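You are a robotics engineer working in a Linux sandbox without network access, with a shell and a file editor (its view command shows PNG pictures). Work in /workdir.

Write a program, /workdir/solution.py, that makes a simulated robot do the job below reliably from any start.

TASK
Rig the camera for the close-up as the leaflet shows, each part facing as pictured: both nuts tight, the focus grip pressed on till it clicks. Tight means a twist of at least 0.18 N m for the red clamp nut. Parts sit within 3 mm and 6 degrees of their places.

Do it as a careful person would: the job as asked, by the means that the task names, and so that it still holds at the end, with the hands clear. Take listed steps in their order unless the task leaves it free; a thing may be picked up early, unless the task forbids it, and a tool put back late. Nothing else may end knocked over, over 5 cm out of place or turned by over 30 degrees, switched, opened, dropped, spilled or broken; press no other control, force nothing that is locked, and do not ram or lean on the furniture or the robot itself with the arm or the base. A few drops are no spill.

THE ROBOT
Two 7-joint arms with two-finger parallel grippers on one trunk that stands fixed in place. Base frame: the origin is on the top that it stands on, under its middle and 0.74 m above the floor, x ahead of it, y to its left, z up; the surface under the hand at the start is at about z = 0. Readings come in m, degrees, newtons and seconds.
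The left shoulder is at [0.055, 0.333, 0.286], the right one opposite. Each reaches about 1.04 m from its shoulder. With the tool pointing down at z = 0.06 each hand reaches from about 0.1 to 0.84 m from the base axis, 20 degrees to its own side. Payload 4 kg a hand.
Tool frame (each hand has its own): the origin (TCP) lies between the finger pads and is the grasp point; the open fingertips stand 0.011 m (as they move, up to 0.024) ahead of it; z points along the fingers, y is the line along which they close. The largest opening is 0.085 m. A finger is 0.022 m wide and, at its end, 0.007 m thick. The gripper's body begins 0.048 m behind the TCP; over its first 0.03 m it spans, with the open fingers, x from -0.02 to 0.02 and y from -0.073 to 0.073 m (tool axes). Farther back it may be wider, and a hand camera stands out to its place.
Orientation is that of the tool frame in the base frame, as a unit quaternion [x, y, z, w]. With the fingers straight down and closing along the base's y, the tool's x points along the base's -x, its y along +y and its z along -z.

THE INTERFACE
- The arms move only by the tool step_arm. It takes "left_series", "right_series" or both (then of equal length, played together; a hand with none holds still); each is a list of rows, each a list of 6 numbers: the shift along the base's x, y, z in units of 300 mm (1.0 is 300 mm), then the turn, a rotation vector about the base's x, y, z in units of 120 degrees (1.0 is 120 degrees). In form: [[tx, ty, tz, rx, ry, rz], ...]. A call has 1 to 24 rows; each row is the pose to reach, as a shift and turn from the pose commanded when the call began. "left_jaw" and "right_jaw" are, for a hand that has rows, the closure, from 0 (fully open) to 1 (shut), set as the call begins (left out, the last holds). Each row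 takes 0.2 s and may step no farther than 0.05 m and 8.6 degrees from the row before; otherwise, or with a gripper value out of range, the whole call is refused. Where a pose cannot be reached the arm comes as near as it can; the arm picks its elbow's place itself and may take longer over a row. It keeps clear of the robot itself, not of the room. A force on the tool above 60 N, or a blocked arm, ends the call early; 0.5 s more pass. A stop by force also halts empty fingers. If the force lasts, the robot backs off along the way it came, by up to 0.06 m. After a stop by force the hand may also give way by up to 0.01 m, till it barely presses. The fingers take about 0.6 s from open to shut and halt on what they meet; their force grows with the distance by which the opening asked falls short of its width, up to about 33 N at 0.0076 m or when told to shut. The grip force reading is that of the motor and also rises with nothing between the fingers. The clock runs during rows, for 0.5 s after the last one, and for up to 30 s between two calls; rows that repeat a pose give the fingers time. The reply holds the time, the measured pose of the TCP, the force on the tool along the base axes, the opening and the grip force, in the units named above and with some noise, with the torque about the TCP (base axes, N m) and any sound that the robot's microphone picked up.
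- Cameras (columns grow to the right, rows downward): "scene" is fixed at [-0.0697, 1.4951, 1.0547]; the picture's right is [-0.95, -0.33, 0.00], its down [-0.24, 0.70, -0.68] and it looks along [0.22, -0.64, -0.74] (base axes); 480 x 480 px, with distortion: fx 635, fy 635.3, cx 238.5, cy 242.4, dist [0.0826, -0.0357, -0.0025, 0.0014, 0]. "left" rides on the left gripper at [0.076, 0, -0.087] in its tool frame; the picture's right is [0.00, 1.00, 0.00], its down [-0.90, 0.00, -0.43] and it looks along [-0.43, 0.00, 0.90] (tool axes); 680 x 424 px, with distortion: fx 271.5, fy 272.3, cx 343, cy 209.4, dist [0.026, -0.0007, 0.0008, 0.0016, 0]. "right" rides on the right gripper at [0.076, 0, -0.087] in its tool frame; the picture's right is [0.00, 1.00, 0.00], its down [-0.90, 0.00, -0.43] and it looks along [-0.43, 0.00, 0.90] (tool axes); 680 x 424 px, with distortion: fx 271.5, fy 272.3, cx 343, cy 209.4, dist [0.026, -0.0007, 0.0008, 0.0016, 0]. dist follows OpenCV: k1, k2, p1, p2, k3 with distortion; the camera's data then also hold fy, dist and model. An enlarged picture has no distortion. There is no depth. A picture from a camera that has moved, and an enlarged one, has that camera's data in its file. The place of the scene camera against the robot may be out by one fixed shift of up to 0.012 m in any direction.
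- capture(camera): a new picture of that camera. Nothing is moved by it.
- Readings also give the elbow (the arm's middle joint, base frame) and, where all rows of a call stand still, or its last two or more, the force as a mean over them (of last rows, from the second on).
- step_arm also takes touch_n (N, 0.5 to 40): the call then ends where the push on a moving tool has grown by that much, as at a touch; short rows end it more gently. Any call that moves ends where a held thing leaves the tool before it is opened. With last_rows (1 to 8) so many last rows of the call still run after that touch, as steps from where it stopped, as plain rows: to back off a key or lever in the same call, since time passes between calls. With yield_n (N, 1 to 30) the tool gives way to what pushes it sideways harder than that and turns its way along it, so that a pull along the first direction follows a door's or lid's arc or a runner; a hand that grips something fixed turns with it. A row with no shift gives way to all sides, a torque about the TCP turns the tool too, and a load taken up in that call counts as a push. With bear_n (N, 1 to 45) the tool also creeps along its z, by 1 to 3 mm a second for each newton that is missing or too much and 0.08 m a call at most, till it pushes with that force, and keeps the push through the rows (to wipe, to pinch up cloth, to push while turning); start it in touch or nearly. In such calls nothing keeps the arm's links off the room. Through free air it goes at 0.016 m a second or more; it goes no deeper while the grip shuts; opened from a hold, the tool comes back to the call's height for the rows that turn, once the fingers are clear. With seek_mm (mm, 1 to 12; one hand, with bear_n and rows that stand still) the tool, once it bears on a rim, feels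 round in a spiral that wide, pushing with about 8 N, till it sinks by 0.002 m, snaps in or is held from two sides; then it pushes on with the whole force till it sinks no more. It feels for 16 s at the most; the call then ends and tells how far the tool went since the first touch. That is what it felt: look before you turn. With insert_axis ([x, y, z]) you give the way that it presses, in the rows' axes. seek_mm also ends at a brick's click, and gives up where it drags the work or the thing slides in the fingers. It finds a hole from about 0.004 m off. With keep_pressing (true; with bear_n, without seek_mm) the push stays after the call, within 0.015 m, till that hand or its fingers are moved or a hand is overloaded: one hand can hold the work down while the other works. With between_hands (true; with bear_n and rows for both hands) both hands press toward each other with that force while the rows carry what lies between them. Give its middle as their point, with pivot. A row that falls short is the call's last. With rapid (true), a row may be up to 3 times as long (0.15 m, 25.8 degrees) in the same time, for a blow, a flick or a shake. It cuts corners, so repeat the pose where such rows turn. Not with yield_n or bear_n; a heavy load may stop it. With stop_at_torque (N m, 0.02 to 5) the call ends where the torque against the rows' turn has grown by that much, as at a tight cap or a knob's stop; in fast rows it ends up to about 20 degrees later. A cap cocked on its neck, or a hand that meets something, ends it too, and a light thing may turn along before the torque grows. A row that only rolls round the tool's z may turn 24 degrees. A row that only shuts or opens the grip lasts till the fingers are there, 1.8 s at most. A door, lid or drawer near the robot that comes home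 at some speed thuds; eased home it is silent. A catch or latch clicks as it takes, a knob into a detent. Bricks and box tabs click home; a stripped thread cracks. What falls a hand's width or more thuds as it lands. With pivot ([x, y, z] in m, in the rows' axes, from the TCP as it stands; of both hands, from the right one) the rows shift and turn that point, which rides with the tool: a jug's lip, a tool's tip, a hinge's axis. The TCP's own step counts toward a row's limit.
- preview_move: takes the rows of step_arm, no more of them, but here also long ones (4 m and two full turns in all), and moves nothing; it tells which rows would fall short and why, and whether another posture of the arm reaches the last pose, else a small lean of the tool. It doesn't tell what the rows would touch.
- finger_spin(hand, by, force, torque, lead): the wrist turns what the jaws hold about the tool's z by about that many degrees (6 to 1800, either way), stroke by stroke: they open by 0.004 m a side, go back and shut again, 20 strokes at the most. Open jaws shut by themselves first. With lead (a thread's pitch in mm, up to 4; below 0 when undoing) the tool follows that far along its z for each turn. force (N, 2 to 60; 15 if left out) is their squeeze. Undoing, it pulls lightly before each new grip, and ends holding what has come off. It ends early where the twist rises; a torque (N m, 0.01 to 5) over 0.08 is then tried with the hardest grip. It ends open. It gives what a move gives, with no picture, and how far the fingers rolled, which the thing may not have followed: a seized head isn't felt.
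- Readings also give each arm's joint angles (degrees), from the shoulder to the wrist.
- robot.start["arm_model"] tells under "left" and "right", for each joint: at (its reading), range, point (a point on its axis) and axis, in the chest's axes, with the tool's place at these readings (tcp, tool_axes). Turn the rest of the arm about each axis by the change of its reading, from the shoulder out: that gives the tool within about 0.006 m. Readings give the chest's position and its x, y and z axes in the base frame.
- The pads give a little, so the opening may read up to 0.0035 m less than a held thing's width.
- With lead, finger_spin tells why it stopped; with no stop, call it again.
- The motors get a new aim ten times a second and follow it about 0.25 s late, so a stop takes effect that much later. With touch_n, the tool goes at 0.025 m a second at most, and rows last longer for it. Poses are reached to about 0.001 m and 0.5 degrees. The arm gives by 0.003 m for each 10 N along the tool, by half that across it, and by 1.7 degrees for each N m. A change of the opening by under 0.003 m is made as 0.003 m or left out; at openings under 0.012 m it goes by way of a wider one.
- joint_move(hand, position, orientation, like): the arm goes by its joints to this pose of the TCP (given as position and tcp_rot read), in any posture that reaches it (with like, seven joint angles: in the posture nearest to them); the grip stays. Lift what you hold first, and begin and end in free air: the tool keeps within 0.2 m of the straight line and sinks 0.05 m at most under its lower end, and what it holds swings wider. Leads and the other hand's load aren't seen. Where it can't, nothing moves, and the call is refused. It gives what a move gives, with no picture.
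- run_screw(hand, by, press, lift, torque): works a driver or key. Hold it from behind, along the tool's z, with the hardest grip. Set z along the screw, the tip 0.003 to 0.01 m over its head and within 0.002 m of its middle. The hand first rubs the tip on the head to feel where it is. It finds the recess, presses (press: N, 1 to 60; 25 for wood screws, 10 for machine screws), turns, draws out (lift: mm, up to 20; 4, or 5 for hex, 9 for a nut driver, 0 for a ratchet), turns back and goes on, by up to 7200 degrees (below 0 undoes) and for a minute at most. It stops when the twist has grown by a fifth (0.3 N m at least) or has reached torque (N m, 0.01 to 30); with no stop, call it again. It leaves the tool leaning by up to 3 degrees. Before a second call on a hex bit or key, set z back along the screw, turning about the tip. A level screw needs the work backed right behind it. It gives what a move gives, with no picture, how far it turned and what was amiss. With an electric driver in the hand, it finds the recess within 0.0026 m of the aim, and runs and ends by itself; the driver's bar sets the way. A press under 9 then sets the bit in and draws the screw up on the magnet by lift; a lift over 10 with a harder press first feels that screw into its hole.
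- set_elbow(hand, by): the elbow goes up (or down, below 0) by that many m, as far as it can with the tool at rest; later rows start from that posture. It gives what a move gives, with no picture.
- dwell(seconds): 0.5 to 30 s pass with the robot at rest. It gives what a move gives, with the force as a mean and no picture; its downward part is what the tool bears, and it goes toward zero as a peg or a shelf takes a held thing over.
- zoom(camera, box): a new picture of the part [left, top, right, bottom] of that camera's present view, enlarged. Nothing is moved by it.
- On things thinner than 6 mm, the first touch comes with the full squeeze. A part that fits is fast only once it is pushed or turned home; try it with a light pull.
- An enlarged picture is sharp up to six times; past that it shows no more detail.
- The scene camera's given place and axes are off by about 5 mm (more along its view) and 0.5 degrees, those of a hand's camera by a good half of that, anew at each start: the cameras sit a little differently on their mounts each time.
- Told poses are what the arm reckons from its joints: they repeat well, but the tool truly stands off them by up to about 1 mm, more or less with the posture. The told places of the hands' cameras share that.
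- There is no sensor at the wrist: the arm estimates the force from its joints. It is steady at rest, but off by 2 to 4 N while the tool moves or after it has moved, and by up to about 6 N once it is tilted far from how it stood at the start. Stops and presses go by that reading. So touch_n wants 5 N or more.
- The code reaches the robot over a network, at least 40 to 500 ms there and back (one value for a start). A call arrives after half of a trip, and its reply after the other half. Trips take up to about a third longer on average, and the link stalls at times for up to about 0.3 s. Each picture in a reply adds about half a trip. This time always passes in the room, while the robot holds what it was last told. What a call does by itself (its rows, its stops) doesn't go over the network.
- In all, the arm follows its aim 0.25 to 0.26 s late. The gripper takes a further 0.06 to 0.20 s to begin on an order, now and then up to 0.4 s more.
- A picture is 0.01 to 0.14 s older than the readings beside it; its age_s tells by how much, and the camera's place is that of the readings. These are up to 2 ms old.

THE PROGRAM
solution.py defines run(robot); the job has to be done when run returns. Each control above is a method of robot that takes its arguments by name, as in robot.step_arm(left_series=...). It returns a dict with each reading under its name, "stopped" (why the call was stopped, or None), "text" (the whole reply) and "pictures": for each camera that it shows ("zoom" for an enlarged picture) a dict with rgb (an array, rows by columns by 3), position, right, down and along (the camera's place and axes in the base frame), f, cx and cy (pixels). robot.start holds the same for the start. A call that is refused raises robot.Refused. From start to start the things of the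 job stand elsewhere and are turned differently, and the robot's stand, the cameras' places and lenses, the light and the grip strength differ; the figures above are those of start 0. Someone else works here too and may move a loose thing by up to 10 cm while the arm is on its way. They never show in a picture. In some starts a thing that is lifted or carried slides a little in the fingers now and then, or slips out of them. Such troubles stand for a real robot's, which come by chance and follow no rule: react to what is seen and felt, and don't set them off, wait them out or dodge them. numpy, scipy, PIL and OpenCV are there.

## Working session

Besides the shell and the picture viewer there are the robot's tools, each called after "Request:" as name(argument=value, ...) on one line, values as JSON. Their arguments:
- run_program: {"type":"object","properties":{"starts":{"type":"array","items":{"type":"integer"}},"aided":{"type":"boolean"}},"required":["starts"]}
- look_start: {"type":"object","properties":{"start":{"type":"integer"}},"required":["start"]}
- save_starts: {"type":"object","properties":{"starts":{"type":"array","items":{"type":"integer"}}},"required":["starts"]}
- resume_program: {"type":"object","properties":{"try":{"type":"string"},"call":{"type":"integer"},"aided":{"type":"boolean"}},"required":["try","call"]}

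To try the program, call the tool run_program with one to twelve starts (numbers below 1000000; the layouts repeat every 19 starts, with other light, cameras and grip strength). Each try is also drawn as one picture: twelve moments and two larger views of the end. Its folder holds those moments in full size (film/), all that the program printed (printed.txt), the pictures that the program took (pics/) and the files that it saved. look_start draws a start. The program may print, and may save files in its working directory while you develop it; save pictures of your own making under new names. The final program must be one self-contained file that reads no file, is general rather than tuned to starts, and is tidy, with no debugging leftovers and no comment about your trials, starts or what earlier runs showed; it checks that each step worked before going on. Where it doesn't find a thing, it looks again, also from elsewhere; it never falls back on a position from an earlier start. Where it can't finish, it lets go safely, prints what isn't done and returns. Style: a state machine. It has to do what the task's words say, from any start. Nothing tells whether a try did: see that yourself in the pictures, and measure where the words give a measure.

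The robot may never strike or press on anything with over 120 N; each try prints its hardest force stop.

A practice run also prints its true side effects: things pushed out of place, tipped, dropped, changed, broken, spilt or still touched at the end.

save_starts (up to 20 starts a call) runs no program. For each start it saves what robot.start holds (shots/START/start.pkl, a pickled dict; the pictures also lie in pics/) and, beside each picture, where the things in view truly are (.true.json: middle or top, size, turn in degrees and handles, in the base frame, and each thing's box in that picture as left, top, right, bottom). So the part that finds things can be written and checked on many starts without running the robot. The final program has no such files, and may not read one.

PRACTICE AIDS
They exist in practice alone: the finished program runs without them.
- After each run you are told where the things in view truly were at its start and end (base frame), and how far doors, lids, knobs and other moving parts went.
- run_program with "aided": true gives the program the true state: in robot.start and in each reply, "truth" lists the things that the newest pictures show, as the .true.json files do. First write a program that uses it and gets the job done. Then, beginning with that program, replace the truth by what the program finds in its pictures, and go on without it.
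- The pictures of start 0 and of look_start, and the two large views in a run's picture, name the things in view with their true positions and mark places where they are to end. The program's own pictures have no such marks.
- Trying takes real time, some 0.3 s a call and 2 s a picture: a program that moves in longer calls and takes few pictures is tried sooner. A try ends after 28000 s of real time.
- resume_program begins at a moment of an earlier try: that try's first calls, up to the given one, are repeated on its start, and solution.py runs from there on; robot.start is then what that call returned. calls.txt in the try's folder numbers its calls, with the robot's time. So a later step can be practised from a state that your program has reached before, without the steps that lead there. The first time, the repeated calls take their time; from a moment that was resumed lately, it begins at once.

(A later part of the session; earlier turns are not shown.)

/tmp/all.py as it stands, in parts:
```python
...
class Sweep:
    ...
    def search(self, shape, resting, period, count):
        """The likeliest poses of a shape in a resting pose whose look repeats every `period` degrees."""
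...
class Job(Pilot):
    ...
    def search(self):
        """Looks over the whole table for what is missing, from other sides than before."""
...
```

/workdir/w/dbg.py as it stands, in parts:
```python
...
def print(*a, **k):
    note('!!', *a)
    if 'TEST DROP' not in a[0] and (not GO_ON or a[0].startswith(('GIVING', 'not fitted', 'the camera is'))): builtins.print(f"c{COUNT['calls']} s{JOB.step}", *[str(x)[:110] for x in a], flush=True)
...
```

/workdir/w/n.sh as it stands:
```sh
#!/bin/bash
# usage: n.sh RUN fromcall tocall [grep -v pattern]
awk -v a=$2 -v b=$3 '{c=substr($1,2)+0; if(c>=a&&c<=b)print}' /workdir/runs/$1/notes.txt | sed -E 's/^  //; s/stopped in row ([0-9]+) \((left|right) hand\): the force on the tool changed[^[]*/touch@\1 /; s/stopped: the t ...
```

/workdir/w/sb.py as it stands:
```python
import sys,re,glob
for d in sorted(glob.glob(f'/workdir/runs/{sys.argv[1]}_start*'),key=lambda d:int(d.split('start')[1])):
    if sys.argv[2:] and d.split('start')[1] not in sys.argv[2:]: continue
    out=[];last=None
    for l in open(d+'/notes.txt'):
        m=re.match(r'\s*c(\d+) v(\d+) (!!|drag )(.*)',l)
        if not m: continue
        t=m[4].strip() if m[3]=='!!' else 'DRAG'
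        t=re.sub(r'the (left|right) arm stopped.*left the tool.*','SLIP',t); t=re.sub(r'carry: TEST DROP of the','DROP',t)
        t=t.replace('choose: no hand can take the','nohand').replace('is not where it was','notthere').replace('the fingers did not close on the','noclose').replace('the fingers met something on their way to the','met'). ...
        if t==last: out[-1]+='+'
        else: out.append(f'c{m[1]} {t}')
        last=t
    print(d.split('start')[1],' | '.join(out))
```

Request:
run_program(starts=[73,74,75,76,77,78,79,80,81,82,83,84])

```text
start 73: the program ran to its end; ended at 1383 s after 584 calls; force stops 0; side effects: none; picture: runs/027_start73/film.png
truly, at the start (base frame, m): camera sled middle [0.352, 0.26, 0.032], turned -90.0 degrees; carbon rod middle [0.453, 0.26, 0.013], turned -90.0 degrees; rod clamp middle [0.213, 0.35, 0.006], turned 98.0 degrees; carbon rod middle [0.498, 0.26, 0.013], turned -90.0 degrees; rod clamp middle [0.4, -0.055, 0.006], turned 164.0 degrees; macro lens middle [0.362, 0.592, 0.025], turned 67.0 degrees; filter hood middle [0.579, 0.529, 0.039], turned -128.0 degrees; orange lens filter middle [0.485, 0.06, 0.047], turned -90.0 degrees; green lens filter middle [0.485, 0.02, 0.047], turned -90.0 degrees; memory cartridge middle [0.485, -0.06, 0.022], turned -90.0 degrees; camera battery middle [0.467, 0.59, 0.025], turned 73.0 degrees; accessory bar middle [0.348, 0.066, 0.013], turned -94.0 degrees; little monitor middle [0.198, 0.028, 0.026], turned 153.0 degrees; camera microphone middle [0.274, -0.043, 0.021], turned -152.0 degrees; camera floodlight middle [0.287, -0.125, 0.023], turned -173.0 degrees; white diffuser middle [0.485, -0.02, 0.034], turned -90.0 degrees
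truly, at the end (base frame, m): camera sled middle [0.352, 0.26, 0.032], turned -90.0 degrees; carbon rod middle [0.452, 0.26, 0.014], turned -90.0 degrees; rod clamp middle [0.213, 0.35, 0.006], turned 98.0 degrees; carbon rod middle [0.497, 0.26, 0.013], turned -90.0 degrees; rod clamp middle [0.4, -0.055, 0.006], turned 164.0 degrees; film camera middle [0.37, 0.305, 0.081], turned -90.0 degrees; macro lens middle [0.369, 0.243, 0.077], turned -90.0 degrees; filter hood middle [0.37, 0.18, 0.077], turned 90.0 degrees; orange lens filter middle [0.371, 0.193, 0.093], turned -90.0 degrees; green lens filter middle [0.371, 0.169, 0.093], turned -90.0 degrees; memory cartridge middle [0.37, 0.312, 0.114], turned -90.0 degrees; camera battery middle [0.37, 0.33, 0.107], turned -91.0 degrees; accessory bar middle [0.37, 0.29, 0.125], turned -90.0 degrees; little monitor middle [0.31, 0.289, 0.152], turned -90.0 degrees; camera microphone middle [0.37, 0.288, 0.147], turned -90.0 degrees; camera floodlight middle [0.43, 0.286, 0.149], turned -90.0 degrees
c583 sNone the camera is rigged
END 1382.5 {'calls': 584, 'looks': 209} cpu 503 MB 255

start 74: the program ran to its end; ended at 4113 s after 1226 calls; force stops 0; side effects: none; picture: runs/027_start74/film.png
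truly, at the start (base frame, m): camera sled middle [0.352, 0.06, 0.032], turned -90.0 degrees; carbon rod middle [0.453, 0.06, 0.013], turned -90.0 degrees; rod clamp middle [0.243, 0.152, 0.006], turned -8.0 degrees; carbon rod middle [0.498, 0.06, 0.013], turned -90.0 degrees; rod clamp middle [0.186, 0.051, 0.006], turned 175.0 degrees; film camera middle [0.158, 0.267, 0.041], turned 82.0 degrees; macro lens middle [0.172, 0.403, 0.025], turned -18.0 degrees; filter hood middle [0.456, 0.266, 0.039], turned -91.0 degrees; orange lens filter middle [0.485, -0.14, 0.047], turned -90.0 degrees; green lens filter middle [0.485, -0.18, 0.047], turned -90.0 degrees; memory cartridge middle [0.485, -0.26, 0.022], turned -90.0 degrees; camera battery middle [0.42, 0.399, 0.025], turned 100.0 degrees; accessory bar middle [0.249, -0.112, 0.013], turned 176.0 degrees; little monitor middle [0.399, -0.241, 0.026], turned -159.0 degrees; camera microphone middle [0.311, -0.282, 0.021], turned 45.0 degrees; camera floodlight middle [0.593, -0.247, 0.023], turned 158.0 degrees
truly, at the end (base frame, m): camera sled middle [0.352, 0.06, 0.032], turned -90.0 degrees; carbon rod middle [0.445, 0.038, 0.013], turned -90.0 degrees; rod clamp middle [0.327, -0.213, 0.006], turned -90.0 degrees; carbon rod middle [0.491, 0.07, 0.013], turned -90.0 degrees; rod clamp middle [0.186, 0.051, 0.006], turned 175.0 degrees; film camera middle [0.37, 0.105, 0.081], turned -90.0 degrees; macro lens middle [0.37, 0.043, 0.077], turned -90.0 degrees; filter hood middle [0.37, -0.02, 0.077], turned 90.0 degrees; orange lens filter middle [0.371, -0.008, 0.093], turned -90.0 degrees; green lens filter middle [0.37, -0.033, 0.093], turned -90.0 degrees; memory cartridge middle [0.37, 0.111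, 0.114], turned -90.0 degrees; camera battery middle [0.37, 0.13, 0.107], turned -90.0 degrees; accessory bar middle [0.428, 0.099, 0.085], turned -89.0 degrees; little monitor middle [0.207, 0.208, 0.026], turned 0.0 degrees; camera microphone middle [0.449, 0.096, 0.095], turned -89.0 degrees; camera floodlight middle [0.479, 0.098, 0.046], turned -90.0 degrees
c1007 s17 GIVING UP
c1196 s18 GIVING UP
c1203 s18 GIVING UP
c1210 s18 GIVING UP
c1217 s18 GIVING UP
c1224 s18 GIVING UP
c1224 sNone the camera is rigged
END 4112.7 {'calls': 1226, 'looks': 403} cpu 2241 MB 253

start 75: the program ran to its end; ended at 1556 s after 594 calls; force stops 0; side effects: none; picture: runs/027_start75/film.png
truly, at the start (base frame, m): camera sled middle [0.352, 0.61, 0.032], turned -90.0 degrees; carbon rod middle [0.453, 0.61, 0.013], turned -90.0 degrees; rod clamp middle [0.243, 0.723, 0.006], turned -162.0 degrees; carbon rod middle [0.498, 0.61, 0.013], turned -90.0 degrees; rod clamp middle [0.189, 0.406, 0.006], turned 38.0 degrees; film camera middle [0.112, 0.888, 0.041], turned 41.0 degrees; macro lens middle [0.136, 0.636, 0.025], turned 100.0 degrees; filter hood middle [0.471, 0.872, 0.039], turned -81.0 degrees; orange lens filter middle [0.485, 0.41, 0.047], turned -90.0 degrees; green lens filter middle [0.485, 0.37, 0.047], turned -90.0 degrees; memory cartridge middle [0.485, 0.29, 0.022], turned -90.0 degrees; camera battery middle [0.301, 0.937, 0.025], turned -44.0 degrees; accessory bar middle [0.052, 0.497, 0.013], turned 87.0 degrees; little monitor middle [0.352, 0.274, 0.026], turned -157.0 degrees; camera microphone middle [0.234, 0.584, 0.021], turned 37.0 degrees; camera floodlight middle [0.2, 0.279, 0.023], turned 73.0 degrees
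truly, at the end (base frame, m): camera sled middle [0.352, 0.61, 0.032], turned -90.0 degrees; carbon rod middle [0.453, 0.604, 0.013], turned -90.0 degrees; rod clamp middle [0.243, 0.723, 0.006], turned -162.0 degrees; carbon rod middle [0.057, 0.787, 0.007], turned 180.0 degrees; rod clamp middle [0.189, 0.406, 0.006], turned 38.0 degrees; film camera middle [0.37, 0.655, 0.081], turned -90.0 degrees; macro lens middle [0.369, 0.593, 0.077], turned -90.0 degrees; filter hood middle [0.37, 0.53, 0.077], turned 90.0 degrees; orange lens filter middle [0.371, 0.543, 0.093], turned -90.0 degrees; green lens filter middle [0.37, 0.519, 0.093], turned -90.0 degrees; memory cartridge middle [0.37, 0.66, 0.114], turned -90.0 degrees; camera battery middle [0.371, 0.68, 0.107], turned 90.0 degrees; accessory bar middle [0.37, 0.639, 0.125], turned 90.0 degrees; little monitor middle [0.311, 0.639, 0.152], turned -90.0 degrees; camera microphone middle [0.37, 0.637, 0.147], turned -90.0 degrees; camera floodlight middle [0.43, 0.636, 0.149], turned -91.0 degrees
c593 sNone the camera is rigged
END 1556.3 {'calls': 594, 'looks': 206} cpu 867 MB 250

start 76: the program ran to its end; ended at 1442 s after 503 calls; force stops 0; side effects: none; picture: runs/027_start76/film.png
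truly, at the start (base frame, m): camera sled middle [0.352, 0.66, 0.032], turned -90.0 degrees; carbon rod middle [0.453, 0.66, 0.013], turned -90.0 degrees; rod clamp middle [0.14, 0.715, 0.006], turned 139.0 degrees; carbon rod middle [0.498, 0.66, 0.013], turned -90.0 degrees; rod clamp middle [0.151, 0.609, 0.006], turned -65.0 degrees; film camera middle [0.108, 0.906, 0.041], turned -152.0 degrees; macro lens middle [0.433, 0.883, 0.025], turned -126.0 degrees; filter hood middle [0.414, 0.985, 0.039], turned -9.0 degrees; orange lens filter middle [0.485, 0.46, 0.047], turned -90.0 degrees; green lens filter middle [0.485, 0.42, 0.047], turned -90.0 degrees; memory cartridge middle [0.485, 0.34, 0.022], turned -90.0 degrees; camera battery middle [0.166, 1.007, 0.025], turned 154.0 degrees; accessory bar middle [0.386, 0.401, 0.013], turned 168.0 degrees; little monitor middle [0.166, 0.488, 0.026], turned -73.0 degrees; camera microphone middle [0.249, 0.507, 0.021], turned -88.0 degrees; camera floodlight middle [0.242, 0.283, 0.023], turned -171.0 degrees
truly, at the end (base frame, m): camera sled middle [0.352, 0.66, 0.032], turned -90.0 degrees; carbon rod middle [0.399, 0.659, 0.03], turned 90.0 degrees; rod clamp middle [0.37, 0.794, 0.043], turned 90.0 degrees; carbon rod middle [0.34, 0.66, 0.03], turned 90.0 degrees; rod clamp middle [0.37, 0.526, 0.043], turned 91.0 degrees; film camera middle [0.37, 0.705, 0.081], turned -90.0 degrees; macro lens middle [0.369, 0.643, 0.077], turned -90.0 degrees; filter hood middle [0.414, 0.985, 0.039], turned -9.0 degrees; orange lens filter middle [0.485, 0.46, 0.047], turned -90.0 degrees; green lens filter middle [0.485, 0.42, 0.047], turned -90.0 degrees; memory cartridge middle [0.485, 0.34, 0.022], turned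 -90.0 degrees; camera battery middle [0.166, 1.007, 0.025], turned 154.0 degrees; accessory bar middle [0.386, 0.401, 0.013], turned 168.0 degrees; little monitor middle [0.166, 0.488, 0.026], turned -73.0 degrees; camera microphone middle [0.249, 0.507, 0.021], turned -88.0 degrees; camera floodlight middle [0.242, 0.283, 0.023], turned -171.0 degrees
c502 sNone the camera is rigged
END 1441.5 {'calls': 503, 'looks': 163} cpu 389 MB 250

start 77: the program ran to its end; ended at 2515 s after 688 calls; force stops 0; side effects: none; picture: runs/027_start77/film.png
truly, at the start (base frame, m): camera sled middle [0.352, 0.06, 0.032], turned -90.0 degrees; carbon rod middle [0.453, 0.06, 0.013], turned -90.0 degrees; rod clamp middle [0.058, 0.102, 0.006], turned 39.0 degrees; carbon rod middle [0.498, 0.06, 0.013], turned -90.0 degrees; rod clamp middle [0.069, -0.096, 0.006], turned 170.0 degrees; film camera middle [0.181, 0.351, 0.041], turned -74.0 degrees; macro lens middle [0.293, 0.295, 0.029], turned -97.0 degrees; filter hood middle [0.405, 0.283, 0.039], turned -160.0 degrees; orange lens filter middle [0.485, -0.14, 0.047], turned -90.0 degrees; green lens filter middle [0.485, -0.18, 0.047], turned -90.0 degrees; memory cartridge middle [0.485, -0.26, 0.022], turned -90.0 degrees; camera battery middle [0.228, 0.233, 0.025], turned -4.0 degrees; accessory bar middle [0.3, -0.185, 0.013], turned -83.0 degrees; little monitor middle [0.17, 0.106, 0.026], turned -81.0 degrees; camera microphone middle [0.186, -0.12, 0.021], turned -155.0 degrees; camera floodlight middle [0.389, -0.287, 0.023], turned 12.0 degrees
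truly, at the end (base frame, m): camera sled middle [0.352, 0.06, 0.032], turned -90.0 degrees; carbon rod middle [0.459, 0.061, 0.017], turned -94.0 degrees; rod clamp middle [0.058, 0.102, 0.006], turned 39.0 degrees; carbon rod middle [0.498, 0.061, 0.013], turned -90.0 degrees; rod clamp middle [0.069, -0.096, 0.006], turned 170.0 degrees; film camera middle [0.37, 0.105, 0.081], turned -90.0 degrees; macro lens middle [0.371, 0.043, 0.077], turned -90.0 degrees; filter hood middle [0.37, -0.02, 0.077], turned -90.0 degrees; orange lens filter middle [0.461, -0.063, 0.021], turned -25.0 degrees; green lens filter middle [0.37, -0.032, 0.093], turned -90.0 degrees; memory cartridge middle [0.37, 0.111, 0.114], turned -90.0 degrees; camera battery middle [0.369, 0.13, 0.107], turned -90.0 degrees; accessory bar middle [0.37, 0.089, 0.125], turned 91.0 degrees; little monitor middle [0.31, 0.088, 0.152], turned -90.0 degrees; camera microphone middle [0.37, 0.088, 0.147], turned -89.0 degrees; camera floodlight middle [0.43, 0.086, 0.149], turned -90.0 degrees
c504 s12 GIVING UP
c686 sNone the camera is rigged
END 2514.6 {'calls': 688, 'looks': 255} cpu 2063 MB 253

start 78: the program ran to its end; ended at 825 s after 383 calls; force stops 0; side effects: closeup hood on the floor; picture: runs/027_start78/film.png
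truly, at the start (base frame, m): camera sled middle [0.352, 0.56, 0.032], turned -90.0 degrees; carbon rod middle [0.453, 0.56, 0.013], turned -90.0 degrees; rod clamp middle [0.169, 0.692, 0.006], turned -16.0 degrees; carbon rod middle [0.498, 0.56, 0.013], turned -90.0 degrees; rod clamp middle [0.379, 0.268, 0.006], turned 97.0 degrees; film camera middle [0.159, 0.81, 0.041], turned 113.0 degrees; macro lens middle [0.413, 0.831, 0.025], turned 101.0 degrees; filter hood middle [0.62, 0.898, 0.039], turned 162.0 degrees; orange lens filter middle [0.485, 0.36, 0.047], turned -90.0 degrees; green lens filter middle [0.485, 0.32, 0.047], turned -90.0 degrees; memory cartridge middle [0.485, 0.24, 0.022], turned -90.0 degrees; camera battery middle [0.556, 0.819, 0.025], turned -144.0 degrees; accessory bar middle [0.288, 0.333, 0.013], turned -92.0 degrees; little monitor middle [0.077, 0.465, 0.026], turned 78.0 degrees; camera microphone middle [0.246, 0.455, 0.021], turned 85.0 degrees; camera floodlight middle [0.391, 0.19, 0.023], turned 73.0 degrees
truly, at the end (base frame, m): camera sled middle [0.352, 0.56, 0.032], turned -90.0 degrees; carbon rod middle [0.453, 0.56, 0.013], turned -90.0 degrees; rod clamp middle [0.169, 0.692, 0.006], turned -16.0 degrees; carbon rod middle [0.498, 0.56, 0.013], turned -90.0 degrees; rod clamp middle [0.379, 0.268, 0.006], turned 97.0 degrees; film camera middle [0.37, 0.605, 0.081], turned -90.0 degrees; macro lens middle [0.37, 0.543, 0.077], turned -90.0 degrees; filter hood middle [0.446, 1.133, -0.716], turned 154.0 degrees; orange lens filter middle [0.485, 0.36, 0.047], turned -90.0 degrees; green lens filter middle [0.485, 0.32, 0.047], turned -90.0 degrees; memory cartridge middle [0.37, 0.611, 0.114], turned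 90.0 degrees; camera battery middle [0.37, 0.63, 0.107], turned 90.0 degrees; accessory bar middle [0.288, 0.333, 0.013], turned -92.0 degrees; little monitor middle [0.077, 0.465, 0.026], turned 78.0 degrees; camera microphone middle [0.246, 0.455, 0.021], turned 85.0 degrees; camera floodlight middle [0.391, 0.19, 0.023], turned 73.0 degrees
c382 s11 not fitted: hood, orange, green, bar, microphone, floodlight, monitor, diffuser
END 824.9 {'calls': 383, 'looks': 150} cpu 296 MB 249

start 79: the program ran to its end; ended at 3287 s after 871 calls; force stops 0; side effects: none; picture: runs/027_start79/film.png
truly, at the start (base frame, m): camera sled middle [0.352, 0.36, 0.032], turned -90.0 degrees; carbon rod middle [0.453, 0.36, 0.013], turned -90.0 degrees; rod clamp middle [0.322, 0.549, 0.006], turned -97.0 degrees; carbon rod middle [0.498, 0.36, 0.013], turned -90.0 degrees; rod clamp middle [0.407, 0.136, 0.006], turned -158.0 degrees; macro lens middle [0.219, 0.42, 0.025], turned -54.0 degrees; filter hood middle [0.597, 0.656, 0.039], turned -136.0 degrees; orange lens filter middle [0.485, 0.16, 0.047], turned -90.0 degrees; green lens filter middle [0.485, 0.12, 0.047], turned -90.0 degrees; memory cartridge middle [0.485, 0.04, 0.022], turned -90.0 degrees; camera battery middle [0.205, 0.593, 0.025], turned 28.0 degrees; accessory bar middle [0.203, 0.279, 0.013], turned 16.0 degrees; little monitor middle [0.138, 0.027, 0.026], turned 113.0 degrees; camera microphone middle [0.25, 0.034, 0.021], turned 148.0 degrees; camera floodlight middle [0.271, 0.136, 0.023], turned -103.0 degrees; white diffuser middle [0.485, 0.08, 0.034], turned -90.0 degrees
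truly, at the end (base frame, m): camera sled middle [0.352, 0.36, 0.032], turned -90.0 degrees; carbon rod middle [0.453, 0.361, 0.013], turned -90.0 degrees; rod clamp middle [0.322, 0.549, 0.006], turned -97.0 degrees; carbon rod middle [0.498, 0.36, 0.013], turned -90.0 degrees; rod clamp middle [0.407, 0.136, 0.006], turned -158.0 degrees; film camera middle [0.37, 0.405, 0.081], turned -90.0 degrees; macro lens middle [0.371, 0.343, 0.077], turned -90.0 degrees; filter hood middle [0.37, 0.28, 0.077], turned 90.0 degrees; orange lens filter middle [0.369, 0.291, 0.093], turned -90.0 degrees; green lens filter middle [0.45, 0.248, 0.023], turned -163.0 degrees; memory cartridge middle [0.493, 0.146, 0.022], turned -89.0 degrees; camera battery middle [0.37, 0.43, 0.107], turned 91.0 degrees; accessory bar middle [0.37, 0.389, 0.125], turned 90.0 degrees; little monitor middle [0.31, 0.388, 0.152], turned -90.0 degrees; camera microphone middle [0.37, 0.387, 0.147], turned -89.0 degrees; camera floodlight middle [0.43, 0.385, 0.149], turned -90.0 degrees
c305 s9 GIVING UP
c667 s13 GIVING UP
c870 sNone the camera is rigged
END 3287.1 {'calls': 871, 'looks': 326} cpu 1820 MB 254

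start 80: the program ran to its end; ended at 2062 s after 576 calls; force stops 0; side effects: none; picture: runs/027_start80/film.png
truly, at the start (base frame, m): camera sled middle [0.352, 0.06, 0.032], turned -90.0 degrees; carbon rod middle [0.453, 0.06, 0.013], turned -90.0 degrees; rod clamp middle [0.202, 0.234, 0.006], turned -42.0 degrees; carbon rod middle [0.498, 0.06, 0.013], turned -90.0 degrees; rod clamp middle [0.245, -0.159, 0.006], turned -78.0 degrees; film camera middle [0.188, 0.063, 0.041], turned -44.0 degrees; macro lens middle [0.236, 0.368, 0.025], turned 87.0 degrees; filter hood middle [0.511, 0.324, 0.039], turned 73.0 degrees; orange lens filter middle [0.485, -0.14, 0.047], turned -90.0 degrees; green lens filter middle [0.485, -0.18, 0.047], turned -90.0 degrees; memory cartridge middle [0.485, -0.26, 0.022], turned -90.0 degrees; camera battery middle [0.297, 0.247, 0.025], turned 76.0 degrees; accessory bar middle [0.354, -0.26, 0.013], turned 157.0 degrees; little monitor middle [0.115, -0.043, 0.026], turned -37.0 degrees; camera microphone middle [0.234, -0.086, 0.021], turned -63.0 degrees; white diffuser middle [0.485, -0.22, 0.034], turned -90.0 degrees
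truly, at the end (base frame, m): camera sled middle [0.352, 0.06, 0.032], turned -90.0 degrees; carbon rod middle [0.4, 0.06, 0.03], turned -90.0 degrees; rod clamp middle [0.37, -0.074, 0.043], turned 90.0 degrees; carbon rod middle [0.34, 0.061, 0.03], turned -90.0 degrees; rod clamp middle [0.369, 0.195, 0.043], turned -90.0 degrees; film camera middle [0.057, -0.16, 0.041], turned 0.0 degrees; macro lens middle [0.236, 0.368, 0.025], turned 87.0 degrees; filter hood middle [0.511, 0.324, 0.039], turned 73.0 degrees; orange lens filter middle [0.485, -0.14, 0.047], turned -90.0 degrees; green lens filter middle [0.485, -0.18, 0.047], turned -90.0 degrees; memory cartridge middle [0.485, -0.26, 0.022], turned -90.0 degrees; camera battery middle [0.297, 0.247, 0.025], turned 76.0 degrees; accessory bar middle [0.354, -0.26, 0.013], turned 157.0 degrees; little monitor middle [0.115, -0.043, 0.026], turned -37.0 degrees; camera floodlight middle [0.139, -0.261, 0.023], turned 135.0 degrees; white diffuser middle [0.485, -0.22, 0.034], turned -90.0 degrees
c571 s5 not fitted: nut, grip, camera, lens
END 2061.8 {'calls': 576, 'looks': 175} cpu 989 MB 254

start 81: the program ran to its end; ended at 1890 s after 654 calls; force stops 0; side effects: none; picture: runs/027_start81/film.png
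truly, at the start (base frame, m): camera sled middle [0.352, 0.06, 0.032], turned -90.0 degrees; carbon rod middle [0.453, 0.06, 0.013], turned -90.0 degrees; rod clamp middle [0.195, 0.11, 0.006], turned 60.0 degrees; carbon rod middle [0.498, 0.06, 0.013], turned -90.0 degrees; rod clamp middle [0.386, -0.253, 0.006], turned 144.0 degrees; film camera middle [0.204, 0.374, 0.041], turned -13.0 degrees; macro lens middle [0.092, 0.13, 0.025], turned 55.0 degrees; filter hood middle [0.63, 0.35, 0.039], turned -125.0 degrees; orange lens filter middle [0.485, -0.14, 0.047], turned -90.0 degrees; green lens filter middle [0.485, -0.18, 0.047], turned -90.0 degrees; memory cartridge middle [0.485, -0.26, 0.022], turned -90.0 degrees; camera battery middle [0.174, 0.208, 0.025], turned -32.0 degrees; accessory bar middle [0.287, -0.152, 0.013], turned -86.0 degrees; little monitor middle [0.104, -0.048, 0.026], turned 81.0 degrees; camera microphone middle [0.154, -0.25, 0.021], turned 28.0 degrees; camera floodlight middle [0.052, -0.161, 0.023], turned 118.0 degrees
truly, at the end (base frame, m): camera sled middle [0.352, 0.06, 0.032], turned -90.0 degrees; carbon rod middle [0.452, 0.06, 0.013], turned -90.0 degrees; rod clamp middle [0.195, 0.11, 0.006], turned 60.0 degrees; carbon rod middle [0.498, 0.06, 0.013], turned -90.0 degrees; rod clamp middle [0.386, -0.253, 0.006], turned 144.0 degrees; film camera middle [0.37, 0.105, 0.081], turned -90.0 degrees; macro lens middle [0.37, 0.043, 0.077], turned -90.0 degrees; filter hood middle [0.37, -0.02, 0.077], turned 90.0 degrees; orange lens filter middle [0.37, -0.008, 0.093], turned -90.0 degrees; green lens filter middle [0.369, -0.033, 0.093], turned -90.0 degrees; memory cartridge middle [0.37, 0.11, 0.114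], turned -90.0 degrees; camera battery middle [0.371, 0.13, 0.107], turned 90.0 degrees; accessory bar middle [0.371, 0.089, 0.125], turned 91.0 degrees; little monitor middle [0.311, 0.088, 0.152], turned -90.0 degrees; camera microphone middle [0.371, 0.087, 0.147], turned -89.0 degrees; camera floodlight middle [0.431, 0.085, 0.149], turned -90.0 degrees
c652 sNone the camera is rigged
END 1889.7 {'calls': 654, 'looks': 226} cpu 735 MB 254

start 82: the program ran to its end; ended at 1159 s after 489 calls; force stops 0; side effects: none; picture: runs/027_start82/film.png
truly, at the start (base frame, m): camera sled middle [0.326, 0.359, 0.032], turned -91.0 degrees; carbon rod middle [0.439, 0.355, 0.013], turned -91.0 degrees; rod clamp middle [0.154, 0.436, 0.006], turned -108.0 degrees; carbon rod middle [0.484, 0.354, 0.013], turned -91.0 degrees; rod clamp middle [0.168, 0.178, 0.006], turned -117.0 degrees; macro lens middle [0.528, 0.643, 0.025], turned 150.0 degrees; filter hood middle [0.378, 0.7, 0.039], turned -57.0 degrees; orange lens filter middle [0.485, 0.16, 0.047], turned -90.0 degrees; green lens filter middle [0.485, 0.12, 0.047], turned -90.0 degrees; memory cartridge middle [0.485, 0.04, 0.022], turned -90.0 degrees; camera battery middle [0.402, 0.583, 0.025], turned 8.0 degrees; accessory bar middle [0.309, 0.169, 0.013], turned -91.0 degrees; little monitor middle [0.36, -0.006, 0.026], turned -162.0 degrees; camera microphone middle [0.267, 0.059, 0.021], turned 19.0 degrees; camera floodlight middle [0.366, 0.084, 0.023], turned 50.0 degrees; white diffuser middle [0.485, 0.08, 0.034], turned -90.0 degrees
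truly, at the end (base frame, m): camera sled middle [0.326, 0.359, 0.032], turned -91.0 degrees; carbon rod middle [0.439, 0.355, 0.013], turned -91.0 degrees; rod clamp middle [0.154, 0.436, 0.006], turned -108.0 degrees; carbon rod middle [0.484, 0.354, 0.013], turned -91.0 degrees; rod clamp middle [0.168, 0.178, 0.006], turned -117.0 degrees; film camera middle [0.345, 0.403, 0.081], turned -91.0 degrees; macro lens middle [0.344, 0.341, 0.077], turned -91.0 degrees; filter hood middle [0.344, 0.278, 0.077], turned -91.0 degrees; orange lens filter middle [0.344, 0.29, 0.093], turned -90.0 degrees; green lens filter middle [0.344, 0.266, 0.093], turned -91.0 degrees; memory cartridge middle [0.346, 0.408, 0.114], turned -91.0 degrees; camera battery middle [0.345, 0.428, 0.107], turned -91.0 degrees; accessory bar middle [0.345, 0.387, 0.125], turned -91.0 degrees; little monitor middle [0.286, 0.388, 0.152], turned -91.0 degrees; camera microphone middle [0.346, 0.386, 0.147], turned -91.0 degrees; camera floodlight middle [0.406, 0.382, 0.149], turned -91.0 degrees
c488 sNone the camera is rigged
END 1159.3 {'calls': 489, 'looks': 179} cpu 370 MB 255

start 83: the program ran to its end; ended at 1247 s after 490 calls; force stops 0; side effects: none; picture: runs/027_start83/film.png
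truly, at the start (base frame, m): camera sled middle [0.352, 0.16, 0.032], turned -90.0 degrees; carbon rod middle [0.453, 0.16, 0.013], turned -90.0 degrees; rod clamp middle [0.238, 0.184, 0.006], turned 25.0 degrees; carbon rod middle [0.498, 0.16, 0.013], turned -90.0 degrees; rod clamp middle [0.325, -0.059, 0.006], turned 176.0 degrees; film camera middle [0.109, 0.437, 0.041], turned 178.0 degrees; macro lens middle [0.595, 0.454, 0.025], turned -13.0 degrees; filter hood middle [0.312, 0.503, 0.039], turned 75.0 degrees; orange lens filter middle [0.485, -0.04, 0.047], turned -90.0 degrees; green lens filter middle [0.485, -0.08, 0.047], turned -90.0 degrees; memory cartridge middle [0.485, -0.16, 0.022], turned -90.0 degrees; camera battery middle [0.499, 0.421, 0.025], turned 132.0 degrees; accessory bar middle [0.112, 0.086, 0.013], turned 154.0 degrees; little monitor middle [0.024, -0.096, 0.026], turned 17.0 degrees; camera microphone middle [0.345, -0.158, 0.021], turned -131.0 degrees; camera floodlight middle [0.217, -0.138, 0.023], turned 116.0 degrees
truly, at the end (base frame, m): camera sled middle [0.352, 0.16, 0.032], turned -90.0 degrees; carbon rod middle [0.461, 0.14, 0.017], turned -79.0 degrees; rod clamp middle [0.238, 0.184, 0.006], turned 25.0 degrees; carbon rod middle [0.494, 0.149, 0.013], turned -85.0 degrees; rod clamp middle [0.325, -0.059, 0.006], turned 176.0 degrees; film camera middle [0.37, 0.205, 0.081], turned -90.0 degrees; macro lens middle [0.37, 0.143, 0.077], turned -90.0 degrees; filter hood middle [0.37, 0.08, 0.077], turned 90.0 degrees; orange lens filter middle [0.37, 0.093, 0.093], turned -90.0 degrees; green lens filter middle [0.37, 0.068, 0.093], turned -90.0 degrees; memory cartridge middle [0.369, 0.211,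 0.114], turned -90.0 degrees; camera battery middle [0.37, 0.23, 0.107], turned -90.0 degrees; accessory bar middle [0.369, 0.19, 0.125], turned -90.0 degrees; little monitor middle [0.31, 0.189, 0.152], turned -90.0 degrees; camera microphone middle [0.369, 0.188, 0.147], turned -90.0 degrees; camera floodlight middle [0.429, 0.186, 0.149], turned -90.0 degrees
c489 sNone the camera is rigged
END 1247.0 {'calls': 490, 'looks': 179} cpu 449 MB 259

start 84: the program ran to its end; ended at 3682 s after 1032 calls; force stops 0; side effects: none; picture: runs/027_start84/film.png
truly, at the start (base frame, m): camera sled middle [0.352, 0.16, 0.032], turned -90.0 degrees; carbon rod middle [0.453, 0.16, 0.013], turned -90.0 degrees; rod clamp middle [0.445, 0.489, 0.006], turned -42.0 degrees; carbon rod middle [0.498, 0.16, 0.013], turned -90.0 degrees; rod clamp middle [0.204, 0.114, 0.006], turned -41.0 degrees; film camera middle [0.189, 0.44, 0.041], turned -32.0 degrees; macro lens middle [0.226, 0.265, 0.025], turned 176.0 degrees; filter hood middle [0.453, 0.38, 0.039], turned -2.0 degrees; orange lens filter middle [0.485, -0.04, 0.047], turned -90.0 degrees; green lens filter middle [0.485, -0.08, 0.047], turned -90.0 degrees; memory cartridge middle [0.485, -0.16, 0.022], turned -90.0 degrees; camera battery middle [0.534, 0.417, 0.025], turned -170.0 degrees; accessory bar middle [0.276, -0.056, 0.013], turned -96.0 degrees; little monitor middle [0.248, -0.118, 0.026], turned 170.0 degrees; camera microphone middle [0.109, 0.077, 0.021], turned -40.0 degrees; camera floodlight middle [0.34, -0.166, 0.023], turned 161.0 degrees
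truly, at the end (base frame, m): camera sled middle [0.352, 0.16, 0.032], turned -90.0 degrees; carbon rod middle [0.4, 0.16, 0.03], turned -90.0 degrees; rod clamp middle [0.369, 0.295, 0.043], turned -90.0 degrees; carbon rod middle [0.34, 0.16, 0.03], turned -90.0 degrees; rod clamp middle [0.37, 0.025, 0.043], turned 90.0 degrees; film camera middle [0.37, 0.205, 0.081], turned -90.0 degrees; macro lens middle [0.371, 0.143, 0.077], turned -90.0 degrees; filter hood middle [0.453, 0.38, 0.039], turned -2.0 degrees; orange lens filter middle [0.485, -0.04, 0.047], turned -90.0 degrees; green lens filter middle [0.485, -0.08, 0.047], turned -90.0 degrees; memory cartridge middle [0.485, -0.16, 0.022], turned -90.0 degrees; camera battery middle [0.534, 0.417, 0.025], turned -170.0 degrees; accessory bar middle [0.276, -0.056, 0.013], turned -96.0 degrees; little monitor middle [0.248, -0.118, 0.026], turned 170.0 degrees; camera microphone middle [0.109, 0.077, 0.021], turned -40.0 degrees; camera floodlight middle [0.34, -0.166, 0.023], turned 161.0 degrees
c948 s6 GIVING UP
c1031 sNone the camera is rigged
END 3681.7 {'calls': 1032, 'looks': 303} cpu 1819 MB 261
```

```bash
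cd /workdir; python3 w/sb.py 027 | sed 's/no hand can take/NH/g' | cut -c1-1500
```

```text
73 c53 DROP camera | c123 DROP cartridge | c176 DROP battery | c307 DROP green | c482 DROP diffuser | c488 NH diffuser [480. 123.4 15.5] 75.333 | c583 the camera is rigged
74 c50 DROP camera | c91 lens notthere | c192 SLIP | c218 DROP hood | c327 DROP green | c398 DROP microphone | c484 monitor sits askew | c499 align: sled notthere | c539 monitor sits askew | c539 NH monitor [361.1 41.7 113.5] 92.565 | c546 monitor is not on its seat | c643 monitor sits askew | c650 NH monitor [271.6 98.8 18.5] 90.675 | c660 monitor sits askew++++ | c972 NH monitor [361.4 39.9 112.8] 96.699 | c979 monitor is not on its seat | c1007 GIVING UP | c1023 DROP diffuser | c1030 NH diffuser [478.5 37.7 12.1] 88.400 | c1043 met diffuser+ | c1056 NH diffuser [478.1 37.5 13.3] 89.686 | c1072 met diffuser+ | c1085 NH diffuser [477.8 37.9 13.4] 89.685 | c1091 DRAG | c1106 diffuser notthere++ | c1150 NH diffuser [ 551.7 -100.9 60.2] 147.903 | c1156 scrutinize: diffuser notthere | c1171 noclose diffuser | c1178 diffuser notthere+ | c1196 GIVING UP | c1203 diffuser is not on its seat | c1203 GIVING UP | c1210 diffuser is not on its seat | c1210 GIVING UP | c1217 diffuser is not on its seat | c1217 GIVING UP | c1224 diffuser is not on its seat | c1224 GIVING UP | c1224 the camera is rigged
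75 c114 DROP cartridge | c287 DROP bar | c335 DROP microphone | c356 noclose microphone | c362 microphone notthere | c427 DROP monitor | c474 DROP diffuser | c480 NH diffuser [474.4 468.8 12.5] 91.788 | c487 NH diffuser [473.9 468.9 12. ] 90.056 | c502 diffuser does not sit in hand as it should | c508 NH diffuser [467.6 469.3 2.7] 90.316 | c510 DRAG | c593 the camera is rigged
76 c70 DROP rod | c146 DROP clamp | c310 DROP grip | c418 DROP camera | c467 DROP lens | c502 the camera is rigged
77 c110 DROP cartridge | c185 DROP hood | c233 DROP orange | c247 NH orange [456.1 -78.2 24. ] 89.676 | c255 NH orange [456.3 -78.3 23.8] 89.686 | c261 NH orange [456.5 -78.1 23.8] 89.688 | c264 DRAG | c279 NH orange [461.2 -77.9 20.2] 82.069 | c286 NH orange [461.1 -77.9 20.8] 80.814 | c293 scrutinize: orange notthere | c300 NH orange [461. -78.1 20. ] 80.213 | c303 DRAG | c311 NH orange [461.1 -63.5 20.7] 83.077 | c318 scrutinize: orange notthere | c325 NH orange [462.3 -63.9 27.2] 92.438 | c332 scrutinize: orange notthere | c362 orange notthere+++ | c443 noclose orange | c457 orange notthere+ | c484 NH orange [ 350.6 -404.9 65.1] 90.377 | c489 DRAG | c497 NH orange [ 319.8 -606.3 80.2] 80.786 | c504 scrutinize: orange notthere | c504 GIVING UP | c521 DROP green | c632 DROP monitor | c686 the camera is rigged
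78 c95 DROP cartridge | c108 NH cartridge [481. 258.6 23. ] 89.932 | c232 DROP hood | c251 search: hood is not in sight++++++++++ | c382 not fitted: hood, orange, green, bar, microphone, floodlight
79 c88 DROP lens | c145 DROP cartridge | c163 cartridge notthere+ | c179 NH cartridge [492.9 142.7 26.6] 65.450 | c186 NH cartridge [492.4 140.3 22.5] 87.376 | c193 NH cartridge [492.6 140.5 22.4] 87.384 | c193 drag: nofinger cartridge | c193 NH cartridge [492.6 140.5 22.4] 87.384 | c200 NH cartridge [492.6 140.5 22.4] 87.391 | c207 NH cartridge [492.2 140.5 22.4] 87.394 | c207 drag: nofinger cartridge | c207 NH cartridge [492.2 140.5 22.4] 87.394 | c214 NH cartridge [492.3 140.3 22.4] 87.397 | c221 NH cartridge [492.5 140.7 22.5] 87.401 | c221 drag: nofinger cartridge | c221 NH cartridge [492.5 140.7 22.5] 87.401 | c228 NH cartridge [492.6 140.5 22.4] 87.409 | c235 NH cartridge [492.3 140.4 22.4] 87.411 | c235 drag: nofinger cartridge | c235 NH cartridge [492.3 140.4 22.4] 87.411 | c242 NH cartridge [492.4 140.4 22.4] 87.415 | c249 NH cartridge [492.6 140.6 22.4] 87.423 | c249 drag: nofinger cartridge | c249 NH cartridge [492.6 140.6 22.4] 87.423 | c256 NH cartridge [492.6 140.6 22.4] 87.429 | c263 NH cartridge [492.2 140.4 22.4] 87.432 | c263 drag: nofinger cartridge | c263 NH cartridge [492.2 140.4 22.4] 87.432 | c270 NH cartridge [492.3 140.5 22.4] 87.434 | c277 NH cartridge [492.5 140.6 22.4] 87.440 | c277 drag: nofinger cartridge | c277 NH cartridge [492.5 140.6 22.4] 87.440 | c284 NH cartridge [492.4 140.6 22.6] 87.443 | c291 NH cartridge [492.4 140.5 22.5] 87.448 | c291 drag: nofinger cartridge | c291 NH cartridge [492.4 140.5 22.5] 87.448 | c298 NH cartridge [492.3 1
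80 c50 DROP rod | c121 DROP clamp | c223 DROP nut | c254 carry: SLIP | c269 NH nut [250.5 228.7 9.1] 180.000 | c276 NH nut [250.9 227.8 9.1] 179.995 | c283 NH nut [250.9 227.8 9.2] 179.996 | c288 DRAG | c296 NH nut [230.6 194.2 9.1] 180.000 | c307 NH nut [230.6 193.6 9.2] 179.994 | c314 NH nut [230.5 193.5 9.2] 179.991 | c319 DRAG | c335 noclose nut | c341 nut notthere | c348 NH nut [245.8 257.7 9.1] 180.000 | c357 NH nut [246.4 257. 9.3] 179.995 | c364 NH nut [246.4 257. 9.1] 179.994 | c371 DRAG | c379 NH nut [215.3 276.5 9.1] 180.000 | c388 NH nut [215.5 276.4 9.1] 179.994 | c395 NH nut [215.4 276.3 9. ] 179.993 | c398 DRAG | c495 NH nut [42.3 61.4 9.1] 180.000 | c503 NH nut [42.2 60. 9.2] 179.997 | c510 NH nut [42. 60. 9.2] 179.991 | c516 DRAG | c560 right arm stopped: its pose is out of reach | c561 recover: right arm stopped: its pose is out of reach++++++++++ | c571 not fitted: nut, grip, camera, lens
81 c117 DROP cartridge | c138 cartridge notthere+ | c222 SLIP | c309 DROP orange | c357 DROP green | c428 DROP bar | c514 carry: SLIP | c575 DROP diffuser | c652 the camera is rigged
82 c113 DROP cartridge | c160 DROP battery | c229 DROP orange | c406 DROP monitor | c454 DROP diffuser | c488 the camera is rigged
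83 c46 camera notthere | c87 DROP lens | c156 DROP cartridge | c207 DROP battery | c253 DROP hood | c362 DROP bar | c489 the camera is rigged
84 c75 DROP rod | c123 DROP clamp | c264 DROP nut | c279 NH nut [267.4 224.6 9.1] 180.000 | c286 NH nut [267.2 223.7 9.3] 179.995 | c293 NH nut [267.2 223.9 9.4] 179.998 | c298 DRAG | c315 NH nut [257.1 207.2 9.1] 180.000 | c322 NH nut [257. 206.5 9.2] 179.993 | c329 NH nut [257.1 206.7 9.2] 179.988 | c334 DRAG | c342 NH nut [238.8 176.2 9.1] 180.000 | c353 NH nut [238.5 175.4 9.3] 179.996 | c360 NH nut [238.5 175.6 9.2] 179.990 | c364 DRAG | c387 align: right arm stopped: its pose is out of reach | c438 carry: left arm stopped: its pose is out of reach | c441 recover: left arm stopped: its pose is out of reach | c472 carry: right arm stopped: its pose is out of reach | c564 DROP grip | c571 NH grip [253.4 176.9 10.2] 180.000 | c580 NH grip [253.1 176.3 12.8] 178.869 | c587 NH grip [253.1 176.5 12.8] 178.871 | c591 DRAG | c599 NH grip [248.4 174.8 10.2] 180.000 | c610 NH grip [248.1 173.8 12.4] 178.893 | c617 NH grip [248.2 173.8 12.6] 178.891 | c621 DRAG | c629 NH grip [244.7 174.6 10.2] 180.000 | c638 NH grip [244.5 174. 12.7] 178.891 | c645 NH grip [244.5 174.2 12.6] 178.894 | c649 DRAG | c657 NH grip [239.7 174.8 10.2] 180.000 | c675 NH grip [239.8 175. 12.7] 179.150 | c693 NH grip [240. 175.1 12.7] 179.146 | c695 DRAG | c948 GIVING UP | c987 DROP lens | c1031 the camera is rigged
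```

```bash
cd /workdir && w/n.sh 027_start74 385 510 'XXX' | cut -c1-175
```

```text
c386 v139 sled 0.795 [0.1 -0.3 0.2 0 -0.7 0.5]
c386 v139 appraise [e0.77 c0.74 x2.0 s0.60] [0.3 -0.1 -0.3] [e0.77 c0.74 x2.0 s0.60] [0.3 -0.1 -0.3] 0.492
c386 v139 == t=1014 step 15 microphone left l0/0 tilt 0/0 w24 open 42/32 cost 0.0 
c390 v141 inspect [e0.74 c0.96 x2.0 s0.69] [e0.76 c0.94 x1.0 s0.66] (0.0024 1.599) [309.9 -283.8 0.1] 0.0013
c393 v141 gripped None 0.0241 39.000 [0.3 0.1 -0.1 4.5 -0.3 1.8]
c394 v142 in hand [e0.80 c0.84 x0.9 s0.64] [-0.5 -0.2 -0.1] [0 -0.7 0]
c397 v142 HEARD carry heard: thud
c398 v142 !! carry: TEST DROP of the microphone
c404 v145 looked round [] [('microphone', array([311.3, -282 , 20.5]), 8.654755291463852e-05)]
c404 v145 == t=1045 step 15 microphone left l0/0 tilt 0/0 w24 open 42/32 cost 0.0 
c408 v147 inspect [e0.74 c0.96 x2.0 s0.69] [e0.75 c0.95 x1.0 s0.65] (0.0006 0.287) [309.3 -283.3 0.1] 0.0027
c411 v147 gripped None 0.0241 39.200 [0.6 0.5 0.6 -0.7 1.9 3.9]
c412 v148 in hand [e0.77 c0.85 x0.9 s0.62] [-0.9 -0.2 -0.2] [0 -0.9 -0.1]
c416 v149 load [e0.82 c0.78 x0.9 s0.62] 1.238 [-0.2 0 -0.1] [0 -0.7 0]
c417 v150 sled 0.829 [0.1 0.3 -0.1 1.2 -0.2 -0.9]
c420 v151 load [e0.84 c0.77 x0.9 s0.63] 1.306 [-0.1 0 -0.1] [0 -0.3 0]
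c420 v151 sled 0.787 [0.3 -0.4 0 0.3 -0.4 0.1]
c420 v151 host 0.804 [0 0 0 0.4 -0.3 0.1]
c422 v151 inserted 0 None [0.1 -0.1 0.2 -2.6 -2 -1.6] [-1.8, 1.3, 2.2]
c423 v152 load [e0.83 c0.77 x0.9 s0.63] 1.284 [0 0 -0.1] [0 0 0]
c423 v152 settle -0.132
c423 v152 bar 0.815 0.811 (0.0004 0.351)
c426 v153 sled 0.842 [0 0.4 0 -0.3 -0.2 -1.2]
c426 v153 appraise [e0.73 c0.85 x1.0 s0.60] [0.1 0.2 0.5] [e0.63 c0.85 x1.0 s0.51] [1.4 0.1 2.4] 1.697
c428 v153 == t=1139 step 16 floodlight right l0/0 tilt 0/0 w54 open 72/62 cost 0.8 
c432 v155 inspect [e0.89 c0.92 x2.0 s0.80] [e0.94 c0.97 x1.0 s0.83] (0.0010 1.760) [597.4 -248 0.1] 0.0064
c435 v155 gripped None 0.0540 38.900 [-0.5 0.5 0 1.5 -2.4 -2.6]
c436 v156 in hand [e0.96 c0.98 x1.0 s0.86] [0.5 0.2 -0.4] [0 -0.2 0]
c439 v157 load [e0.94 c0.90 x1.0 s0.79] 1.781 [0.2 0.1 -0.2] [0 0.6 0.1]
c440 v158 sled 0.839 [-0.5 1 0 -0.1 -1.2 -7.2]
c443 v159 load [e0.94 c0.90 x1.0 s0.80] 1.785 [0 -0.1 0] [0 -0.1 0]
c443 v159 sled 0.818 [0 0 0 0 0 0.4]
c443 v159 host 0.816 [0 0 0 -0.4 0.1 -1.4]
c445 v159 inserted 0 None [0.4 0.2 0.2 -3.6 0.7 2] [-0.3, -0.4, 2.2]
c446 v160 load [e0.94 c0.85 x1.0 s0.77] 1.715 [0 0 0] [0 0 0]
c446 v160 settle 0.0882
c446 v160 bar 0.741 0.750 (0.0002 0.244)
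c451 v162 sled 0.774 [0.4 -0.2 0.1 0 -1.1 2.5]
c451 v162 appraise [e0.90 c0.96 x2.0 s0.84] [-0.4 0 0.4] [e0.90 c0.96 x2.0 s0.84] [-0.4 0 0.4] 0.550
c453 v162 == t=1190 step 17 monitor left l0/0 tilt 0/0 w22 open 40/30 cost 0.0 
c459 v164 inspect [e0.93 c0.97 x2.0 s0.87] [e0.88 c0.99 x1.0 s0.80] (0.0010 1.607) [398.5 -240.9 0.2] 0.0142
c462 v164 gripped None 0.0220 38.700 [0 -0.2 0.1 4 -1.2 1.6]
c463 v165 in hand [e0.97 c0.99 x1.0 s0.87] [0.2 -0.1 -0.1] [-0.1 -0.3 0.3]
c467 v166 load [e0.94 c0.87 x1.0 s0.77] 1.711 [0.4 0 -0.4] [-0.1 0.9 -0.1]
c468 v167 sled 0.799 [0.3 -1 -0.2 -0.1 1 5.3]
c471 v168 load [e0.93 c0.88 x1.0 s0.77] 1.696 [0 -0.1 0.1] [0 0 0]
c471 v168 sled 0.798 [0.1 -0.2 -0.1 0 0.5 -0.3]
c471 v168 host 0.845 [0 0 0 -0.2 0.3 0.3]
c473 v168 inserted 0 None [-0.3 -0.2 1.1 7 0.8 -3.3] [-2.9, 2.6, 3.1]
c474 v169 load [e0.96 c0.76 x1.0 s0.72] 1.586 [0 0 0] [0 0 0]
c474 v169 settle 1.119
c474 v169 bar 0.182 0.215 (0.0017 4.423)
c477 v170 sled 0.488 [-0.3 0 -0.1 0.6 -0.2 0.2]
c477 v170 appraise [e0.27 c0.81 x1.0 s0.22] [-0.5 0.5 -2.9] [e0.44 c0.88 x1.0 s0.37] [-0.1 1.5 -9.6] 4.531
c484 v173 sled 0.534 [0.1 0.3 0.2 0.2 -1 1.6]
c484 v173 appraise [e0.23 c0.64 x3.0 s0.16] [-1.3 0.2 1.2] [e0.84 c0.89 x2.9 s0.75] [-0.1 -5.6 -7.7] 12.957
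c484 v173 !! examine: the monitor sits askew
c484 v173 == t=1248 step 17 monitor left l13/0 tilt 13/0 w22 open 40/30 cost 0.1 
c488 v175 inspect [e0.95 c0.98 x2.0 s0.89] [e0.95 c0.99 x1.0 s0.86] (0.0002 0.324) [305.1 88.7 118.1] 13.115
c491 v175 gripped None 0.0220 39.200 [0.1 0.6 0.3 -4.4 0.7 -2.2]
c492 v176 in hand [e0.94 c0.98 x1.0 s0.84] [-0.2 -0.3 0] [0.2 -0.4 -0.2]
c495 v177 load [e0.96 c0.98 x1.0 s0.86] 1.716 [-0.2 0 6.8] [0 -0.1 0]
c496 v178 sled 0.557 [-0.2 -0.1 -0.1 0.2 0.1 -1.7]
c499 v179 load [e0.95 c0.98 x1.0 s0.85] 1.821 [0.1 0 -0.1] [0 0 0]
c499 v179 sled 0.385 [-0.4 0.2 0.1 -0.5 -0.1 -2.6]
c499 v179 !! align: the sled is not where it was
c502 v180 load [e0.97 c0.98 x1.0 s0.87] 1.900 [-0.1 0 -0.1] [0 0 0.1]
c505 v181 load [e0.95 c0.99 x1.0 s0.86] 1.863 [-0.1 -0.1 0.1] [0 0 0]
c507 v181 inserted 0 None [-0.1 -0.3 0.7 1 1.1 -3.5] [-0.9, 1.2, 2.2]
c509 v181 == t=1309 step 17 monitor left l0/0 tilt 0/0 w68 open 85/76 cost 0.6 
```

```bash
cd /workdir && python3 w/show.py 027_start74 168 169 170 172; grep -h "^47[1-6] " runs/027_start74/log.txt | cut -c1-260; grep -h " bar 0" runs/02[3-7]_*/notes.txt | awk '{printf "%s/%s/%s ", $4,$5,$7}' | tr -d ')' | fold -w 200 | awk 'NR<=16' | cut -c1-200 > /tmp/bars; python3 - <<'EOF'
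import glob,re,numpy as np
R=[]
for f in glob.glob('/workdir/runs/02[3-7]_*/notes.txt'):
    for l in open(f):
        m=re.search(r'v(\d+) bar ([\d.]+) ([\d.]+) \([\d.]+ ([\d.]+)',l)
        if m: R.append((float(m[2]),float(m[3]),float(m[4]),f.split('/')[3],m[1]))
R.sort(); print(len(R)); print(R[:14])
EOF
```

```text
471 t=1222.5 align zoom {'camera': 'left', 'box': [150, 113, 544, 359]} p=[0.3109, 0.0884, 0.1963] F=[-1.6, 1.2, 0.4] w=0.022 q=[64.0, 13.6, 24.9, 114.5, -7.4, 53.2, -125.3] 
472 t=1225.1 insert step_arm {'left_series': 1} p=[0.3117, 0.0889, 0.1942] F=[-1.9, 0.4, 0.3] w=0.022 q=[65.9, 14.0, 27.6, 114.8, -8.4, 52.9, -124.0] 
473 t=1227.5 insert step_arm {'left_series': 9, 'touch_n': 7.0} p=[0.3112, 0.0882, 0.1801] F=[-2.9, 2.6, 3.1] w=0.022 q=[65.3, 15.5, 27.1, 116.0, -9.4, 50.5, -123.1] 
474 t=1227.5 settle zoom {'camera': 'left', 'box': [282, 143, 627, 359]} p=[0.3112, 0.0882, 0.1801] F=[-2.9, 2.6, 3.1] w=0.022 q=[65.3, 15.5, 27.1, 116.0, -9.4, 50.5, -123.1] 
475 t=1230.2 release step_arm {'left_series': 1, 'left_jaw': 0.65} p=[0.3116, 0.0883, 0.179] F=[-0.6, 2.0, 0.7] w=0.0299 q=[65.3, 15.6, 27.0, 116.1, -9.5, 50.2, -123.0] 
476 t=1232.0 release step_arm {'left_series': 6} p=[0.3114, 0.0882, 0.2594] F=[0.5, 1.4, -1.0] w=0.0299 q=[67.1, 8.7, 27.5, 107.2, -4.7, 65.0, -127.9] 
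123
[(0.127, 0.162, 9.574, '026_start72', '191'), (0.139, 0.204, 7.135, '027_start74', '267'), (0.157, 0.167, 4.387, '027_start74', '223'), (0.158, 0.254, 9.458, '027_start74', '295'), (0.163, 0.229, 11.986, '027_start74', '251'), (0.182, 0.215, 4.423, '027_start74', '169'), (0.196, 0.214, 3.516, '027_start74', '188'), (0.257, 0.287, 4.082, '027_start74', '315'), (0.506, 0.85, 3.899, '025_start51', '273'), (0.629, 0.756, 0.695, '025_start60', '236'), (0.666, 0.755, 0.959, '026_start64', '192'), (0.682, 0.71, 1.104, '023_start35', '195'), (0.684, 0.74, 0.581, '027_start83', '158'), (0.696, 0.714, 0.502, '027_start83', '167')]
```

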